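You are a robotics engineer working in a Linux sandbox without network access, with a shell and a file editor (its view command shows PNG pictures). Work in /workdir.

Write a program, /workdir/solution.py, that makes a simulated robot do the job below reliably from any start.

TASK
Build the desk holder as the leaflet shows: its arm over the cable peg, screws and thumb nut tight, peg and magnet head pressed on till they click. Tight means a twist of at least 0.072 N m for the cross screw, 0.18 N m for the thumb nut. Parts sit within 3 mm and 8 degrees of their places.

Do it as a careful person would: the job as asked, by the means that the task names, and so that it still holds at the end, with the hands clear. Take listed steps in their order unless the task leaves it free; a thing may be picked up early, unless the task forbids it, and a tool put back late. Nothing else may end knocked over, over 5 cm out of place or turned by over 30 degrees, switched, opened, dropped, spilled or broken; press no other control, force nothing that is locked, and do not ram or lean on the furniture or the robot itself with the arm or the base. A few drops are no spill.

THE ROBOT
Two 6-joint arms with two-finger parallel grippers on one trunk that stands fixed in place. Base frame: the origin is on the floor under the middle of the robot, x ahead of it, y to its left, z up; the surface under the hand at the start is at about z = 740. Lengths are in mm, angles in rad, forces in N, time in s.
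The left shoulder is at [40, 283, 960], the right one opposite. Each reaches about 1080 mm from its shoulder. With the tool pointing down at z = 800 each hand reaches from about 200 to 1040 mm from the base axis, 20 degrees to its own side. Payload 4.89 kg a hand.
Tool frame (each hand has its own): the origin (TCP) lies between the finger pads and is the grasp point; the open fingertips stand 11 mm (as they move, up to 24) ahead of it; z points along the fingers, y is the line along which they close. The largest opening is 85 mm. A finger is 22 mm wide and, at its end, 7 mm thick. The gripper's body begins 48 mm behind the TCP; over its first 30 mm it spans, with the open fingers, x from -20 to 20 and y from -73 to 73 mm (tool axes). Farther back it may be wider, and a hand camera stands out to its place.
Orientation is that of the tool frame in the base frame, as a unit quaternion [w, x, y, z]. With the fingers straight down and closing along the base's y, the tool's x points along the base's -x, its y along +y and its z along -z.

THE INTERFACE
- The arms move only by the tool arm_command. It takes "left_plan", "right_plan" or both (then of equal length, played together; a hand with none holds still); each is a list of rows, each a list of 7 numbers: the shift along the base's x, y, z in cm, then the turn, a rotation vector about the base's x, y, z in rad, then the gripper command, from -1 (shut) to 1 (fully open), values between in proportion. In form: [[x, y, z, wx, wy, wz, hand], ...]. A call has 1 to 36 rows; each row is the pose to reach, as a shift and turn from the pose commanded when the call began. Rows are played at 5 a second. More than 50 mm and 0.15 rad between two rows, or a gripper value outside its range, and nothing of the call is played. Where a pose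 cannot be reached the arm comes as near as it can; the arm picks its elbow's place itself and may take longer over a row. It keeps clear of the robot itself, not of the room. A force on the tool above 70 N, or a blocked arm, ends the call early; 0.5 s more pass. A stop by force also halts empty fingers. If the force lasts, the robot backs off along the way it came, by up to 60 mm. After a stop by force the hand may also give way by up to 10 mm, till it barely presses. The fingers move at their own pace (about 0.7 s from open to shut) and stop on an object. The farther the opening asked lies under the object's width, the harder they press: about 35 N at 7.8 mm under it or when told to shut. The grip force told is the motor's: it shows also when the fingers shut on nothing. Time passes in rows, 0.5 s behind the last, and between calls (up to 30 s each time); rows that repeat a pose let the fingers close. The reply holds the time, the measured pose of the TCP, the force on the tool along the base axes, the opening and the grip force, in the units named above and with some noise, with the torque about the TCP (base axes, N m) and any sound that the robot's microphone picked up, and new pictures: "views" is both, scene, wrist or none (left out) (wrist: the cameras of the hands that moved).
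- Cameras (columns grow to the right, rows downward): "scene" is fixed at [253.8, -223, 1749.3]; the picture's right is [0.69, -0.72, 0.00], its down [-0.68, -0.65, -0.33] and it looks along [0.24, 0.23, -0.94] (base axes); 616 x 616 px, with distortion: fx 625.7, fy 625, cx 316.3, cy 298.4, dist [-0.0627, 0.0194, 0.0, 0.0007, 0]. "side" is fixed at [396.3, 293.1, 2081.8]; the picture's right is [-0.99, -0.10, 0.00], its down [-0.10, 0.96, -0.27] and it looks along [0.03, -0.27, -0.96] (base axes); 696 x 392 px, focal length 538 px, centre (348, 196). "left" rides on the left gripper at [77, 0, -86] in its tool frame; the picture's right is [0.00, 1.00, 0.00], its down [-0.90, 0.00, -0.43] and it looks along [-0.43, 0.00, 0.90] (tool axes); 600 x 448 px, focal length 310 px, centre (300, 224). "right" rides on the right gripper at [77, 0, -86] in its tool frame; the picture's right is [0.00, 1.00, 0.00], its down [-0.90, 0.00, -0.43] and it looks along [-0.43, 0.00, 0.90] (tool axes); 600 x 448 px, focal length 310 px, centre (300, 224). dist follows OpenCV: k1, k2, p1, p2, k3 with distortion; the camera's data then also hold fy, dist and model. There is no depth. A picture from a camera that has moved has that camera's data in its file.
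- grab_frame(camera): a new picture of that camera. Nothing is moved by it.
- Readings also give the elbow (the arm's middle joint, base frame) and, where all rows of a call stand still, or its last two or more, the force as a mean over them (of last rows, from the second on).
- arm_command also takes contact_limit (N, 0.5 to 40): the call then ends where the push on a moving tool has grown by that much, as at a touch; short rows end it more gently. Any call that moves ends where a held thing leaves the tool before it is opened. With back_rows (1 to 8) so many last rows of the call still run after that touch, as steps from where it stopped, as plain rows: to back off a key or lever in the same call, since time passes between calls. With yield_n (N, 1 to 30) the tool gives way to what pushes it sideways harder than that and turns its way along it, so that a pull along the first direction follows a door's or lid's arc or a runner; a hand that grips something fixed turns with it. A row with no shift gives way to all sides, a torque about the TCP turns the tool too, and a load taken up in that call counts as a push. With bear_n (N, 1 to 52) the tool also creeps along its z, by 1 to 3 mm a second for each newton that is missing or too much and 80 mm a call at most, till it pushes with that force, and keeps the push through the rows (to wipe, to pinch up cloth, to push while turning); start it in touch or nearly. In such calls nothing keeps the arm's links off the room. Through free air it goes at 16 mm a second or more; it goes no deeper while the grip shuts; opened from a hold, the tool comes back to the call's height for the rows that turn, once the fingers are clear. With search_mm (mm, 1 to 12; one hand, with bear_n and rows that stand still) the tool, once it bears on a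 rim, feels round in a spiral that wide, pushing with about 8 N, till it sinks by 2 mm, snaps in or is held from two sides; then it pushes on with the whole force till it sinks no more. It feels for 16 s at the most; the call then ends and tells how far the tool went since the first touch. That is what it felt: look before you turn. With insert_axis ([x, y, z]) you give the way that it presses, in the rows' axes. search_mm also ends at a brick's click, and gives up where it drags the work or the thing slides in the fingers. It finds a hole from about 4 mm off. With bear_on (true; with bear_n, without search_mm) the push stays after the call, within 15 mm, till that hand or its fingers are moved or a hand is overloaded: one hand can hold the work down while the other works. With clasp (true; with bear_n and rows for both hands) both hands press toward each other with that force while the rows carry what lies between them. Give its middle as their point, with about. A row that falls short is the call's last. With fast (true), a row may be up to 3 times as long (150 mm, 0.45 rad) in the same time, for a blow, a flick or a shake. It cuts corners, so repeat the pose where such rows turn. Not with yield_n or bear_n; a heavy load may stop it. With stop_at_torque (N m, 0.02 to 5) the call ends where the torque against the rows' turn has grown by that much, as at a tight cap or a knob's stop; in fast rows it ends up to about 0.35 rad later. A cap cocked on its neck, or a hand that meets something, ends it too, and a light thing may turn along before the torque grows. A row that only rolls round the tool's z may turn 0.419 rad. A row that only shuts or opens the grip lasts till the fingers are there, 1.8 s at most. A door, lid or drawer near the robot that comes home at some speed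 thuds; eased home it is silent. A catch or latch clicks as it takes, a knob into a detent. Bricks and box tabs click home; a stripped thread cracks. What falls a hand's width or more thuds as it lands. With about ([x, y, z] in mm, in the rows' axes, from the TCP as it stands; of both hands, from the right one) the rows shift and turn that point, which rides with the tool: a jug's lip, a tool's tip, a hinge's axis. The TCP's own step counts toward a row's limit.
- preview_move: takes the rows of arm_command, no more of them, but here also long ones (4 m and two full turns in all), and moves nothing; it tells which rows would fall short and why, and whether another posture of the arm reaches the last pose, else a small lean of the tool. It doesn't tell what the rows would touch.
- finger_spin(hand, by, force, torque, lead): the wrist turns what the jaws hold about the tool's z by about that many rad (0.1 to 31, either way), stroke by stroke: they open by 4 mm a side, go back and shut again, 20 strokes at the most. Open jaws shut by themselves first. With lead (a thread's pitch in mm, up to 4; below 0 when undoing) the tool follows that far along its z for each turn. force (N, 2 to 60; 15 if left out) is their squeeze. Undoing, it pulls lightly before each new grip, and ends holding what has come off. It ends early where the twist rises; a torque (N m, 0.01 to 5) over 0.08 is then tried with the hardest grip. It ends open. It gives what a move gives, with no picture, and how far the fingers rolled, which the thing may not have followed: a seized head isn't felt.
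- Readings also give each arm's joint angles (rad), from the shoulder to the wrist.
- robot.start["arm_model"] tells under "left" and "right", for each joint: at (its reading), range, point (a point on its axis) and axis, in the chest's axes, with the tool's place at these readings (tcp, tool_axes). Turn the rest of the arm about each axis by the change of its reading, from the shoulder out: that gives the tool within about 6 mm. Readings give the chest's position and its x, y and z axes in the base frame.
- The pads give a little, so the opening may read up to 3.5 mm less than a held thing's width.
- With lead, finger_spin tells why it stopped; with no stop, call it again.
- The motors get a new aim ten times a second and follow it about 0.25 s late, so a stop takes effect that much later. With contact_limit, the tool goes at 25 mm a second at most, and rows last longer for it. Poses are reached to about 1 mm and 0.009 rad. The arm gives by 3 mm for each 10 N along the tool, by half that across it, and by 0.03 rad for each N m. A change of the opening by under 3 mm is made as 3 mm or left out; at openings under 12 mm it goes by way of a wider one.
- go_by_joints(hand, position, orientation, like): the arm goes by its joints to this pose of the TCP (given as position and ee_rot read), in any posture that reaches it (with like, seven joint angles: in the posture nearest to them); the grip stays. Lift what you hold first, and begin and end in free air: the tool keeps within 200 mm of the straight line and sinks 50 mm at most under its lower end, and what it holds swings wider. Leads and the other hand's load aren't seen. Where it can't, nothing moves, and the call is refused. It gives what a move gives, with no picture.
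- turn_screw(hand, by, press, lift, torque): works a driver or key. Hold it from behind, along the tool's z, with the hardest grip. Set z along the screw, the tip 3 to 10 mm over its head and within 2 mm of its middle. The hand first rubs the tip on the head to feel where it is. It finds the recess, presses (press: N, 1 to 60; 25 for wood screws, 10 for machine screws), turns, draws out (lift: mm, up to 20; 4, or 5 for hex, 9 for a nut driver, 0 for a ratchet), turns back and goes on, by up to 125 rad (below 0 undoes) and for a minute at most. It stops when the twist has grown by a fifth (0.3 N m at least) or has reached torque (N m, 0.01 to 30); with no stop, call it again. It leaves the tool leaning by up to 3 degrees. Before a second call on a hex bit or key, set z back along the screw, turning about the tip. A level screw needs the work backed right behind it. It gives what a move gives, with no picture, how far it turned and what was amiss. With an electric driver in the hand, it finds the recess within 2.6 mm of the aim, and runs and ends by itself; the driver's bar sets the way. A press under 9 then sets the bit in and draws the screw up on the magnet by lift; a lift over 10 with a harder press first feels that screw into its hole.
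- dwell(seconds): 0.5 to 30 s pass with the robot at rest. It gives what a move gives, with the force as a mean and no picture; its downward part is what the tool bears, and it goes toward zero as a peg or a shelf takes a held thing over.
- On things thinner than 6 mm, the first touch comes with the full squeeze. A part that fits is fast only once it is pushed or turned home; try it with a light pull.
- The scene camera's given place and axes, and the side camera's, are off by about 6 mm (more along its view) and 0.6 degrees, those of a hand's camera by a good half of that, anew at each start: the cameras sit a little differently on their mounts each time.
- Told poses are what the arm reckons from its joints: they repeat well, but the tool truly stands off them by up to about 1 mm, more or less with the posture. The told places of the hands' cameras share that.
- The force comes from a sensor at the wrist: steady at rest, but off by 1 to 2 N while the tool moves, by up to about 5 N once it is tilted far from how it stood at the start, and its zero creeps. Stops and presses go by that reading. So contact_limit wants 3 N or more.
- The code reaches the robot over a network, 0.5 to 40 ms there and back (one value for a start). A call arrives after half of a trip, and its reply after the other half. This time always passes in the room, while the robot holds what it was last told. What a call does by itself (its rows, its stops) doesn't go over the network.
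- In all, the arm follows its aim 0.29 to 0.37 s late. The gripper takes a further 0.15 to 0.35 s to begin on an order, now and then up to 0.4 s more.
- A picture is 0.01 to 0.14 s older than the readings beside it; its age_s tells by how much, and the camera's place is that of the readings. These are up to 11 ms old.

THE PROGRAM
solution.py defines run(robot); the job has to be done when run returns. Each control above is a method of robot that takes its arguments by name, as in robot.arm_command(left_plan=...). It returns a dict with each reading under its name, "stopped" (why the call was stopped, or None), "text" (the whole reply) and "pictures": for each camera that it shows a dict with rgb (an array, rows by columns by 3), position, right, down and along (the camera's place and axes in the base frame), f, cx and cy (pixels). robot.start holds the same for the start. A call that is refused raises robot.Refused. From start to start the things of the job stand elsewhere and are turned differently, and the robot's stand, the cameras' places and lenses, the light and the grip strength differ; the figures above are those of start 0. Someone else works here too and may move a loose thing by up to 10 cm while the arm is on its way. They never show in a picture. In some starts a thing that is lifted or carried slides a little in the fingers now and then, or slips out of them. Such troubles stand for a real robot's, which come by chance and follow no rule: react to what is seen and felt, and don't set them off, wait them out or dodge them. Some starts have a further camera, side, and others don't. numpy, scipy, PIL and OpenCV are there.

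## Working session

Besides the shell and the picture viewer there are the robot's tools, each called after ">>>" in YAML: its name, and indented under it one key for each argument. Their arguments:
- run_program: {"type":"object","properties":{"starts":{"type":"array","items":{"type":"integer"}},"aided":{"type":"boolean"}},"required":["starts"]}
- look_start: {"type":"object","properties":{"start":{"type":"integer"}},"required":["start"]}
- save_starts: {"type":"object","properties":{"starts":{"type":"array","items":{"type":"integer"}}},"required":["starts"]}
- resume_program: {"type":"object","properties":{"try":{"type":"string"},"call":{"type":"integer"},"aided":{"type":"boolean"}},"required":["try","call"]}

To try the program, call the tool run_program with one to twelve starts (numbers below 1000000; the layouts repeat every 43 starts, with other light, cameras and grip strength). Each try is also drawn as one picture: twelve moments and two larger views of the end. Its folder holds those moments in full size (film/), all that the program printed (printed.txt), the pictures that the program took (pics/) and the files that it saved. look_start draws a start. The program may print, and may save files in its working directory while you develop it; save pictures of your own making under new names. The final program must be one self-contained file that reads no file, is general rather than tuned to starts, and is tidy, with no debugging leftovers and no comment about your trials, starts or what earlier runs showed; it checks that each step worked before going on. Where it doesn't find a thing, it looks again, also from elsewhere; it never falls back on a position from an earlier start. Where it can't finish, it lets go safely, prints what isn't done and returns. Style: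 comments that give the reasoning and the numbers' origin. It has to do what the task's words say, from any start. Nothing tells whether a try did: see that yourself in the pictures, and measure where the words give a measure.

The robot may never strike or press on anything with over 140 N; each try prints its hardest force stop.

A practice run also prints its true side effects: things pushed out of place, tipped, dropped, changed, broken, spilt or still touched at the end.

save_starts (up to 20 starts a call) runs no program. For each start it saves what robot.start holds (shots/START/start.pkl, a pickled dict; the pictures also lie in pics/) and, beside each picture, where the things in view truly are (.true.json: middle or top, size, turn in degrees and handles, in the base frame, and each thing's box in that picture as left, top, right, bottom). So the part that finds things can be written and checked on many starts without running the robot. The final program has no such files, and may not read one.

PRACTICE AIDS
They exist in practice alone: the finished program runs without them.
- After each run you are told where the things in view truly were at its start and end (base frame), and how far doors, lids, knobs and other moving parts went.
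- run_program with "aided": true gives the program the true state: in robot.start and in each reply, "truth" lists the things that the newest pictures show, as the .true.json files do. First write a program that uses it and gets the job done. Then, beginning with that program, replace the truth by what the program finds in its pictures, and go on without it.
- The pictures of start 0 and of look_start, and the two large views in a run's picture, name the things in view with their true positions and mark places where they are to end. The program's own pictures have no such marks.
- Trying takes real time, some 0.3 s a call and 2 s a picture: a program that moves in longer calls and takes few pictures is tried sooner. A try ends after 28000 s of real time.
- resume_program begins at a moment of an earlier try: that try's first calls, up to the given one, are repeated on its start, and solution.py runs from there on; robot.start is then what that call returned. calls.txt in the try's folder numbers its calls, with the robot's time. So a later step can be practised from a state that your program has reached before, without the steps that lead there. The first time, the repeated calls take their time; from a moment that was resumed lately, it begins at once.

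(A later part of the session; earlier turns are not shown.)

```bash
cd /workdir && ls && wc -l src/*.py && ls runs | tail -20
```

```text
build.sh
dev
lg
mont.py
pics
runs
shots
solution.py
src
start0
tab.py
v
  209 src/a_geometry.py
  140 src/b_things.py
  428 src/c_vision.py
  184 src/d_hand.py
  439 src/e_bench.py
  461 src/f_job.py
 1861 total
024_start36
024_start9
025_start12
025_start13
025_start14
025_start15
025_start17
025_start36
026_start36
027_start36
028_start11
028_start12
028_start13
028_start14
028_start15
028_start17
028_start25
028_start36
028_start5
028_start6
```

```bash
cd /workdir && cat src/a_geometry.py src/b_things.py
```

```text
"""Builds the desk holder with the two arms, guided by the hand cameras and by touch.

Lengths are in mm.  Unless said otherwise, poses (4 x 4 matrices) are in the pallet's frame: origin in the
middle of the mat, x away from the robot, y to its left, z up.  The sizes of the parts, the pallet and the
gripper are those of the task's text or were measured in hand-camera pictures.
"""
import copy
import heapq
import itertools
from dataclasses import dataclass, field, replace
from functools import lru_cache

import cv2
import numpy as np
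from scipy.optimize import least_squares
from scipy.spatial.transform import Rotation

X, Y, Z = np.eye(3)
inv = np.linalg.inv
norm = np.linalg.norm


class GiveUp(Exception):
    """The job cannot be finished."""


class Retry(Exception):
    """This attempt at a step failed; the step starts over with a new look."""


# ---------------------------------------------------------------- geometry

def shift(x, y=None, z=None):
    """The pose of a shift by a vector or by three numbers."""
    pose = np.eye(4)
    pose[:3, 3] = x if y is None else (x, y, z)
    return pose


def screw_motion(six):
    """The pose of a shift (first three numbers) and a rotation vector (last three)."""
    pose = shift(six[:3])
    pose[:3, :3] = cv2.Rodrigues(np.array(six[3:], float))[0]
    return pose


def turn(axis, degrees):
    return screw_motion(np.r_[0, 0, 0, np.radians(degrees) * np.asarray(axis)])


def turned_about(point, six):
    """Like screw_motion, with the rotation about the given point."""
    return shift(point) @ screw_motion(six) @ shift(-point)


def rotation_vector(pose):
    return Rotation.from_matrix(pose[:3, :3]).as_rotvec()


def apply(pose, points):
    return np.asarray(points, float) @ pose[:3, :3].T + pose[:3, 3]


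def unit(vectors):
    return vectors / np.maximum(norm(vectors, axis=-1, keepdims=True), 1e-9)


def degrees_between(a, b):
    return np.degrees(np.arccos(np.clip(a @ b, -1, 1)))


def swing(a, b):
    """The shortest turn that takes the direction a to b."""
    return turn(unit(np.cross(a, b)), degrees_between(a, b))


def raised(pose, height):
    return shift(0, 0, height) @ pose


def wrap(angle):
    return (angle + np.pi) % (2 * np.pi) - np.pi


def grid(xs, ys, zs):
    return np.stack(np.meshgrid(xs, ys, zs, indexing="ij"), -1).reshape(-1, 3).astype(float)


def circle(radius, z, x=0.0, y=0.0):
    """Edge samples of a level circle.  An edge sample is a point and the piece of edge that it stands for."""
    count = int(np.clip(3 * radius, 12, 48))
    angles = np.arange(count) * 2 * np.pi / count
    out = np.c_[np.cos(angles), np.sin(angles), np.zeros(count)]
    return np.c_[radius * out + (x, y, z), np.cross(Z, out) * 2 * np.pi * radius / count]


def line(a, b):
    count = int(np.clip(norm(b - a) / 2.5, 2, 14))
    step = (b - a) / count
    return np.c_[a + np.outer(np.arange(count) + 0.5, step), np.tile(step, (count, 1))]


def rectangle(half_x, half_y, z, x=0.0):
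    corners = np.array([(x + half_x * a, half_y * b, z) for a, b in ((1, 1), (-1, 1), (-1, -1), (1, -1))])
    return np.vstack([line(corners[i - 1], corners[i]) for i in range(4)])


def moved_samples(pose, samples):
    return np.c_[apply(pose, samples[:, :3]), samples[:, 3:] @ pose[:3, :3].T]


class Solid:
    """A box, or a cylinder along its own z."""

    def __init__(self, is_round, middle, half):
        self.is_round, self.pose, self.half = is_round, shift(middle), np.array(half, float)
        a, b, c = self.half
        if is_round:
            self.rims = np.vstack([circle(a, -c), circle(a, c)])
        else:
            posts = [line(corner - c * Z, corner + c * Z) for corner in grid((-a, a), (-b, b), [0])]
            self.rims = np.vstack([rectangle(a, b, -c), rectangle(a, b, c)] + posts)

    def at(self, pose):
        moved = copy.copy(self)
        moved.pose = pose @ self.pose
        return moved

    def local(self, points):
        return (points - self.pose[:3, 3]) @ self.pose[:3, :3]

    def entry(self, starts, ends, grow=0.0):
        """The share of the way from starts to ends at which each line enters the solid; inf if it misses."""
        start = self.local(np.atleast_2d(starts))
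        way = self.local(ends) - start + 1e-9
        half = self.half + grow
        low, high = (-half - start) / way, (half - start) / way
        first, last = np.minimum(low, high).max(1), np.maximum(low, high).min(1)
        if self.is_round:
            a = (way[:, :2] ** 2).sum(1)
            b = (way[:, :2] * start[:, :2]).sum(1) / a
            square = b * b - ((start[:, :2] ** 2).sum(1) - half[0] ** 2) / a
            root = np.sqrt(np.maximum(square, 0))
            first, last = np.maximum(first, -b - root), np.minimum(last, -b + root)
        return np.where((first < last) & (last > 0), first, np.inf)

    def edges(self, eye):
        """Edge samples, with a cylinder's two outlines as seen from the eye."""
        samples = [self.rims]
        radius, _, height = self.half
        x, y, _ = self.local(eye)
        if self.is_round and np.hypot(x, y) > radius:
            for side in (-1, 1):
                angle = np.arctan2(y, x) + side * np.arccos(radius / np.hypot(x, y))
                point = radius * np.array([np.cos(angle), np.sin(angle), 0])
                samples.append(line(point - height * Z, point + height * Z))
        return moved_samples(self.pose, np.vstack(samples))

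    def skin(self, spacing):
        """Points all over the surface."""
        cube = grid(*[np.linspace(-1, 1, int(2 * h / spacing) + 2) for h in self.half])
        cube = cube[np.abs(cube).max(1) == 1]
        if self.is_round:
            cube[:, :2] = unit(cube[:, :2]) * np.abs(cube[:, :2]).max(1, keepdims=True)
        return apply(self.pose, cube * self.half)


def box(xs, ys, zs):
    ends = np.array([xs, ys, zs], float)
    return Solid(False, ends.mean(1), np.abs(ends[:, 1] - ends[:, 0]) / 2)


def rod(radius, z0, z1, x=0.0, y=0.0, rims=True):
    """An upright cylinder; without rims it is a stretch of a smooth body."""
    solid = Solid(True, (x, y, (z0 + z1) / 2), (radius, radius, (z1 - z0) / 2))
    if not rims:
        solid.rims = solid.rims[:0]
    return solid


def distances(solids, points, far=30.0):
    """Each point's distance from the nearest solid, counted up to far; below zero inside one."""
    poses, halves, is_round = (np.array(column) for column in zip(*((s.pose, s.half, s.is_round) for s in solids)))

    def table(chosen, spots):
        local = poses[chosen, :3, :3].transpose(0, 2, 1) @ (spots.T - poses[chosen, :3, 3:])
        x, y, z = (np.abs(local) - halves[chosen, :, None]).transpose(1, 0, 2)
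        radial = np.sqrt(local[:, 0] ** 2 + local[:, 1] ** 2) - halves[chosen, :1]
        x, y = np.where(is_round[chosen, None], radial, x), np.where(is_round[chosen, None], -np.inf, y)
        outside = np.sqrt(sum(np.maximum(beyond, 0) ** 2 for beyond in (x, y, z)))
        return outside + np.minimum(np.maximum(np.maximum(x, y), z), 0)

    middle = points.mean(0, keepdims=True)
    near = table(slice(None), middle)[:, 0] < norm(points - middle, axis=1).max() + far
    return table(near, points).min(0, initial=far)


def hidden(solids, points, eye, grow=0.0):
    """Which points lie behind a solid as seen from the eye."""
    behind = np.zeros(len(points), bool)
    rays = unit(points - eye)
    for solid in solids:
        middle = solid.pose[:3, 3] - eye
        near = middle @ middle - (rays @ middle) ** 2 < ((solid.half + grow) ** 2).sum()
        if near.any():
            behind[near] |= solid.entry(eye, points[near], grow) < 1
    return behind


# ---------------------------------------------------------------- the parts, the bench and the gripper

class Shape:
    """A kind of part.  Its frame has the origin at its foot, on the axis along which it is put in, and z up."""

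    def __init__(self, solids, marks=(), colour="light", symmetry=0, rests=(), leans=(), grips=(), showy=None,
                 balance=None, slop=0.0):
        self.solids = solids
        self.marks = np.vstack([np.zeros((0, 6)), *marks])    # edges on its faces, such as holes
        self.colour = colour
        self.symmetry = symmetry        # it looks the same after so many degrees about z; 0: after any turn
        self.spins = [turn(Z, angle) for angle in range(0, 360, symmetry or 15)]
        self.rests = rests              # the ways it can lie on level ground, apart from a turn about the vertical
        self.leans = leans              # further ways in which it may lean on an edge
        self.grips = grips
        self.slop = slop                # how far its true outline may lie from that of the solids
        low, high = np.percentile(np.vstack([s.skin(50) for s in solids]), (0, 100), axis=0)
        self.middle, self.size = (low + high) / 2, high - low
        self.showy = self.middle if showy is None else showy    # where its colour shows most
        self.balance = self.middle if balance is None else balance
        self.skin = np.vstack([s.skin(np.clip(self.size.max() / 8, 3, 7)) for s in solids])

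    def at(self, pose):
        return [solid.at(pose) for solid in self.solids]

    def edges(self, pose, eye):
        """The edge samples that the part itself doesn't hide."""
        eye = apply(inv(pose), eye)
        samples = np.vstack([self.marks] + [solid.edges(eye) for solid in self.solids])
        samples = samples[~hidden(self.solids, samples[:, :3], eye, -0.15)]
        return apply(pose, samples[:, :3]), samples[:, 3:] @ pose[:3, :3].T


@dataclass
class Grip:
    """A place where a part can be gripped."""
    point: tuple        # between the pads, in the part's frame
    width: float
    past: float         # how far the fingertips reach past the point
    cost: float = 0.0   # 0 for the best place
    flat: bool = False  # the jaws must close along the part's y; otherwise along any diameter


def tilts(*degrees):
    return [turn(Y, angle) for angle in degrees]


def rolls(*degrees):
    return [turn(X, angle) for angle in degrees]


ASLANT = tilts(18, 36, 54, 72, 108, 126, 144, 162)

PEG = Shape([rod(4, 0, 7), rod(10, 7, 11), rod(6.3, 11, 15), rod(10, 15, 22), rod(8, 22, 24, rims=False)],
            [circle(8, 24)], "orange", rests=tilts(0, 90, 180), leans=ASLANT,
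            grips=[Grip((0, 0, 15), 20, 7), Grip((0, 0, 18), 20, 1.5, 6), Grip((0, 0, 13.5), 20, 1.2, 12)])
COLUMN = Shape([box((-12, 12), (-38, 38), (0, 5)), rod(9, 5, 105), box((-5.5, 5.5), (-5.5, 5.5), (105, 114)),
                rod(3, 114, 126)],
               [circle(2.8, z, 0, y) for y in (-29, 29) for z in (0, 5)], symmetry=180,
               rests=tilts(0, 92) + rolls(106), leans=tilts(8, 84, 100) + rolls(8),
               showy=(0, 0, 10), balance=(0, 0, 45),
               grips=[Grip((0, 0, 92), 18, 16), Grip((0, 0, 70), 18, 8, 4), Grip((0, 0, 45), 18, 8, 8)])
SCREW = Shape([rod(2.2, 0, 9.7), rod(4.45, 9.7, 13.2), rod(3.8, 13.2, 14, rims=False)], [circle(3.8, 14), circle(2.8, 14)],
              rests=tilts(75, 180), grips=[Grip((0, 0, 12), 9.2, 3), Grip((0, 0, 12), 9.2, 1.5, 10)])
# The driver's handle is a rounded square of 31 by 34; it is gripped on its flats.
DRIVER = Shape([rod(1.5, 0, 4)] + [rod(radius, z0, z1, rims=False) for radius, z0, z1 in
                                   ((3, 4, 104), (12.7, 104, 130), (14.3, 130, 143), (16, 143, 198), (11, 198, 204))],
               [circle(12.7, 108), circle(12.7, 127.5), circle(16, 187.5)], "orange", 180, tilts(85), tilts(78, 92),
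               [Grip((0, 0, 172), 30.5, 20, 0, True), Grip((0, 0, 150), 30.5, 12, 5, True)],
               showy=(0, 0, 195), balance=(0, 0, 140), slop=1.5)
COVER = Shape([box((-43.5, 43.5), (-17.5, 17.5), (0, 14))], [circle(9.5, 14), rectangle(41.5, 15.5, 0)], "blue", 180,
              rests=rolls(0, 90, 180), leans=rolls(18, 162) + tilts(10, 90, 170),
              grips=[Grip((x, 0, 9), 35, 2.5, abs(x) / 5, True) for x in (0, -14, 14, -24, 24, -33, 33)])
ARM = Shape([box((-12, 12), (-12, 12), (0, 10)), box((-63, -12), (-10, 10), (0, 10)), rod(5, 10, 26, -53)],
            [rectangle(6, 6, 0), rectangle(6, 6, 10)], symmetry=360,
            rests=tilts(0, 194) + rolls(90, -90), leans=tilts(-12, 12, 180) + rolls(-25, 25),
            grips=[Grip((0, 0, 5), 24, 4, 0, True), Grip((-30, 0, 5), 20, 4, 12, True)])
WASHER = Shape([rod(11, 0, 4)], [circle(3.3, 0), circle(3.3, 4)], rests=tilts(0), leans=tilts(18, 36, 54, 72, 90),
               grips=[Grip((0, 0, 2), 22, 2.2), Grip((0, 0, 2), 22, 1.2, 8), Grip((0, 0, 3), 22, 0.9, 20)])
NUT = Shape([rod(8, 0, 4), rod(13.7, 4, 14)], [circle(3, 0), circle(3, 14)], "dark",
            rests=tilts(0, 90, 180), leans=ASLANT,
            grips=[Grip((0, 0, 9), 27, 6), Grip((0, 0, 9), 27, 3, 6), Grip((0, 0, 10), 27, 1.5, 16)])
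HEAD = Shape([rod(9, 0, 9), rod(27.7, 9.3, 16.5), rod(26.5, 16.5, 17.5, rims=False)],
             [circle(5, 0), circle(4.3, 17.5), circle(15.8, 17.5)], "dark", rests=tilts(0, 90, 180), leans=ASLANT,
             grips=[Grip((0, 0, 13), 55.5, 7), Grip((0, 0, 13), 55.5, 3.5, 6)])

# The base, in its own frame, and the places of the parts on it.
BASE = Shape([box((-48, 48), (-50, 50), (8, 9))],
             [circle(4.35, 9, -28), circle(2.5, 9, 25, -29), circle(2.5, 9, 25, 29)], "dark", 360)
BASE_IN_NEST = shift(40, 0, 0)

TABLE_Z = -12.0
PALLET = box((-160, 160), (-310, 310), (TABLE_Z, 0))
FLOORS = [PALLET, box((-200, 600), (-390, 1500), (-60, TABLE_Z))]
NEST = [box((-28, 108), (-70, 70), (0, 7.2)), box((-8.5, 88.5), (-50.5, 50.5), (7, 9)),     # with the base in it
        box((50, 80), (-41, 41), (9, 12))]                                                  # and the pocket's rim
RESTS = [rod(12.5, 0, 7, -100, -60), rod(20.5, 0, 9, 70, -230),                  # two empty rings
         rod(7, 0, 8, -40, -130), box((34, 110), (-137.5, -122.5), (0, 8)),      # rests of washer and arm
         rod(4.5, 0, 22, -20, 120), rod(4.5, 0, 22, -20, 170),                   # the screws' tubes
         rod(16, 0, 70, 19.5, 255)]                                              # the driver's holder
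FIXTURES = NEST + RESTS
ROOM = [box((60, 340), (365, 570), (TABLE_Z, 125)),                                 # rack of boxes
        box((265, 600), (-340, 1500), (730, 1100))]                                 # shelf

# The white labels on the mat: x and y of the middle and the width along y.
LABELS = np.array([(-124.8, -59.1, 55.5), (-66.2, -217.1, 55.5), (-63.3, -128.05, 39), (19.65, -128.25, 22.7),
                   (24.55, -226.85, 67), (-128.65, 158.15, 60.5), (-43.8, 143.45, 38.8), (41.05, 148.2, 38.8)])
LABEL_HEIGHT, LABEL_Z = 10.5, 0.3
PRINT = [box((x - 5.3, x + 5.3), (y - w / 2, y + w / 2), (-1, 0)) for x, y, w in LABELS]
PRINT += [box((130, 148.7), (140.5, 255.7), (-1, 0)), box((-2.5, 2.5), (-43, -17), (8, 9))]     # title; on the base
RIM = ([box((side * 158, side * 160), (-310, 310), (TABLE_Z, 0)) for side in (-1, 1)]      # the pallet's pale edge
       + [box((-160, 160), (side * 308, side * 310), (TABLE_Z, 0)) for side in (-1, 1)])

# The leaflet, from the middle of its lower edge: a card that leans back.
LEAFLET = box((0, 15), (-215, 215), (0, 300)).at(turn(Y, 27))


def finger_reach(opening):
    """How far the fingertips stand ahead of the TCP: they swing on links of 57 mm."""
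    return np.sqrt(57.15 ** 2 - (opening / 2 - 5.2) ** 2) - 32.3


def gripper(opening):
    """The gripper in the tool frame: its solids, each with the gap that it should keep from other things."""
    half, tip = opening / 2, finger_reach(opening)
    pieces = [(box((-20, 20), (-60 - 0.3 * half, 60 + 0.3 * half), (-103, -48)), 3), (rod(39, -320, -103), 6),
              (box((30, 101), (-17, 17), (-128, -82)), 6), (box((-57, -30), (-20, 20), (-120, -82)), 6)]
    for side in (-1, 1):
        pieces.append((box((-11, 11), (side * half, side * (half + 7.5)), (tip - 38, tip)), 0.7))
        pieces.append((box((-19, 19), (side * (half - 2), side * (half + 32)), (-48, tip - 37)), 2))
    return pieces


@lru_cache
def gripper_skin(opening):
    """Points all over the gripper, and the gap that each should keep."""
    skins = [(solid.skin(3 + 1.6 * gap), gap) for solid, gap in gripper(opening)]
    return np.vstack([skin for skin, _ in skins]), np.concatenate([np.full(len(skin), gap) for skin, gap in skins])
```

```bash
cd /workdir && cat src/d_hand.py
```

```text
# ---------------------------------------------------------------- one arm

DOWN = turn(Y, 180)     # the tool pointing down, its camera toward the robot
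WIDE = 85.0
LEANS = sorted({side * lean for side in (-1, 1) for lean in (0, 6, 12, 18, 25, *range(35, 160, 10))})


def attitude(tool):
    """Splits the tool's orientation into a spin about the vertical and a lean (a rotation vector)."""
    lean = swing(-Z, tool[:3, 2])
    rest = lean.T @ tool @ DOWN
    return np.r_[rotation_vector(lean)[:2], np.arctan2(rest[1, 0], rest[0, 0])]


def from_attitude(position, lean_and_spin):
    return screw_motion(np.r_[position, lean_and_spin[:2], 0]) @ turn(Z, np.degrees(lean_and_spin[2])) @ DOWN


@dataclass
class Posture:
    """How the arm stands for a pose of the tool."""
    spin: float         # the tool's turn about the vertical, counted the way the last joint gets there
    strain: float       # 0 when at ease, inf when out of reach
    links: np.ndarray   # points along wrist and forearm


class Hand:
    """Moves one arm and reads its sensors."""

    def __init__(self, robot, name):
        self.robot, self.name = robot, name
        self.shoulder = np.add(robot.start["arm_model"][name]["point"][0], robot.start["chest position"])
        self.side = np.sign(self.shoulder[1])
        self.camera = Camera()
        self.read(robot.start)
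        self.aim = self.reached     # the pose last commanded, in the base frame; rows count from it
        self.jaw = min(self.opening, WIDE)

    def read(self, reply):
        self.reply = reply
        self.reached = shift(reply[self.name + "_position"])
        self.reached[:3, :3] = Rotation.from_quat(np.roll(reply[self.name + "_ee_rot"], -1)).as_matrix()
        self.force = np.array(reply.get(self.name + "_mean force", reply[self.name + "_ft_force"]))
        self.torque = np.array(reply[self.name + "_torque"])
        self.opening = min(reply[self.name + "_gripper_width"], WIDE)

    @property
    def tool(self):
        return inv(self.camera.pallet) @ self.reached

    @property
    def parking(self):
        """Out to its own side, over the boxes and under the shelf."""
        return inv(self.camera.pallet) @ shift(450, 640 * self.side, 1120) @ DOWN

    def posture(self, tool):
        """Solves the arm (elbow up); the link lengths are those of arm_model."""
        shoulder = apply(inv(self.camera.pallet), self.shoulder)
        wrist = apply(tool, (0, 0, -242))
        x, y, _ = wrist - shoulder
        heading = np.arctan2(y, x) + self.side * np.arcsin(min(134 / np.hypot(x, y), 1))
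        across = np.array([-np.sin(heading), np.cos(heading), 0])
        inward = unit(np.cross(across, tool[:3, 2]))
        roll = np.arctan2(inward @ tool[:3, 1], inward @ tool[:3, 0])
        knuckle = wrist + 100 * inward
        forearm = knuckle + 127 * self.side * across
        span, along = norm(forearm - shoulder), unit(forearm - shoulder)
        ahead = (span ** 2 + 425 ** 2 - 392 ** 2) / (2 * span)
        elbow = shoulder + ahead * along + np.sqrt(max(425 ** 2 - ahead ** 2, 0)) * np.cross(along, across)
        links = np.vstack([np.linspace(wrist, knuckle, 4), np.linspace(knuckle, forearm, 4),
                           np.linspace(forearm, elbow, 10)])
        gap = self.gap_to_robot(links, apply(tool, [(0, 0, -160), (0, 0, -80), (50, 0, -100)]))
        strain = max(abs(roll) - 1.2, 0) * 2 + max(380 - np.hypot(x, y), 330 - span, span - 720, 120 - 2 * gap, 0) / 5
        if abs(roll) > 2.9 or not 160 < span < 795 or abs(across @ tool[:3, 2]) > 0.9 or gap < 0:
            strain = np.inf
        return Posture(heading + roll, strain, links)

    def gap_to_robot(self, links, body):
        """How far these points in the arm's links and the gripper's body keep from where preview_move begins to
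        refuse them: near the other arm's shoulder, the arm's own one, and the plate that carries both."""
        x, y, z = apply(self.camera.pallet, np.vstack([links, body])).T
        other = norm([x - 150 + 0.2 * np.maximum(z - 960, 0), y + 333 * self.side, np.minimum(z - 960, 0)], axis=0) - 145
        own = norm(apply(self.camera.pallet, body[0]) - self.shoulder) - 230
        plate = np.hypot(np.maximum(x - 141, 0), np.maximum(z - 786, 0)) - 97
        return min(other.min(), own, plate.min())

    def way(self, start, end, step=45.0, angle=0.11):
        """Poses along the straight line to the end, turning the way round that the last joint can follow."""
        first, change = attitude(start), attitude(end) - attitude(start)
        by_joints = self.posture(end).spin - self.posture(start).spin
        change[2] = by_joints + wrap(change[2] - by_joints)
        run = end[:3, 3] - start[:3, 3]
        count = int(max(norm(run) / step, (norm(change[:2]) + abs(change[2])) / angle)) + 1
        return [from_attitude(start[:3, 3] + share * run, first + share * change)
                for share in np.arange(1, count + 1) / count]

    def rows(self, poses):
        rows, last = [], np.zeros(3)
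        for pose in poses:
            pose = self.camera.pallet @ pose
            short = rotation_vector(pose @ inv(self.aim))
            last = min((short, short - 2 * np.pi * unit(short)), key=lambda vector: norm(vector - last))
            rows.append([*(pose[:3, 3] - self.aim[:3, 3]) / 10, *last, 2 * self.jaw / WIDE - 1])
        return np.array(rows).tolist()

    def reaches(self, stops):
        """Whether the arm gets to each of these poses in turn without meeting the robot or a joint's end."""
        poses = [pose for a, b in zip([self.tool] + stops, stops) for pose in self.way(a, b, 1000, 1.5)]
        try:
            return "fall short" not in self.robot.preview_move(**{self.name + "_plan": self.rows(poses)})["text"]
        except self.robot.Refused:
            return False

    def play(self, poses, **options):
        """Plays the poses as rows; returns why that was stopped, or None."""
        while poses:
            # A call ends before it has turned half way round, where rotation vectors become ambiguous.
            turns = [norm(row[3:6]) for row in self.rows(poses[:36])]
            count = next((k for k, angle in enumerate(turns) if angle > 2.5), len(turns))
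            self.read(self.robot.arm_command(**{self.name + "_plan": self.rows(poses[:count])}, **options))
            self.aim, poses = self.camera.pallet @ poses[count - 1], poses[count:]
            # After a stop, a press or a row out of reach, the robot counts on from where the tool is.
            if self.reply["stopped"] or "bear_n" in options or norm(self.aim[:3, 3] - self.reached[:3, 3]) > 3:
                self.aim = self.reached
            if self.reply["stopped"]:
                return self.reply["stopped"]
            if poses and self.aim is self.reached:
                return "out of reach"
        return None

    def move(self, *stops, step=45.0, **options):
        """Goes in straight lines through these poses, with a short halt at each."""
        angle = 0.25 if options.get("fast") else 0.11
        starts = [inv(self.camera.pallet) @ self.aim, *stops]
        return self.play([pose for a, b in zip(starts, stops) for pose in self.way(a, b, step, angle) + [b]], **options)

    def trim(self, turning):
        """Takes some of the servos' steady error out of the next move.

        They make no turn under 0.009 rad, so the orientation is only trimmed for a move that turns anyway.
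        """
        error = np.r_[(self.reached - self.aim)[:3, 3], turning * rotation_vector(self.reached @ inv(self.aim))]
        self.aim = turned_about(self.aim[:3, 3], 0.4 * error) @ self.aim

    def home_in(self, target, height, point, **options):
        """Comes down to the target from this height, so that this point of the tool frame arrives exactly."""
        self.trim(turning=False)
        if stop := self.move(raised(target, height / 2), step=5, **options):
            return stop
        self.trim(turning=False)
        return self.move(shift((target - self.tool)[:3, :3] @ point) @ target, step=5, **options)

    def stay(self, rows, **options):
        return self.play([inv(self.camera.pallet) @ self.aim] * rows, **options)

    def press(self, force, rows=6, **options):
        """Bears straight down with this force, however the tool leans."""
        if degrees_between(self.tool[:3, 2], -Z) > 3:
            options["insert_axis"] = [0, 0, -1]
        return self.stay(rows, bear_n=force, **options)

    def set_jaw(self, opening):
        self.jaw = opening
        self.stay(3)

    def skill(self, name, **arguments):
        """Runs one of the robot's own routines; returns why it stopped, or None."""
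        self.read(getattr(self.robot, name)(hand=self.name, **arguments))
        self.aim = self.reached
        return self.reply["stopped"]

    def feel(self):
        """The upward force on the resting tool and the torque about the vertical, as means."""
        readings = []
        for _ in range(3):
            self.read(self.robot.dwell(seconds=0.5))
            readings.append((self.force[2], self.torque[2]))
        return np.mean(readings, axis=0)

    def look(self):
        picture = self.robot.grab_frame(camera=self.name)["pictures"][self.name]
        return self.camera.take(picture, self.reached, self.opening)
```

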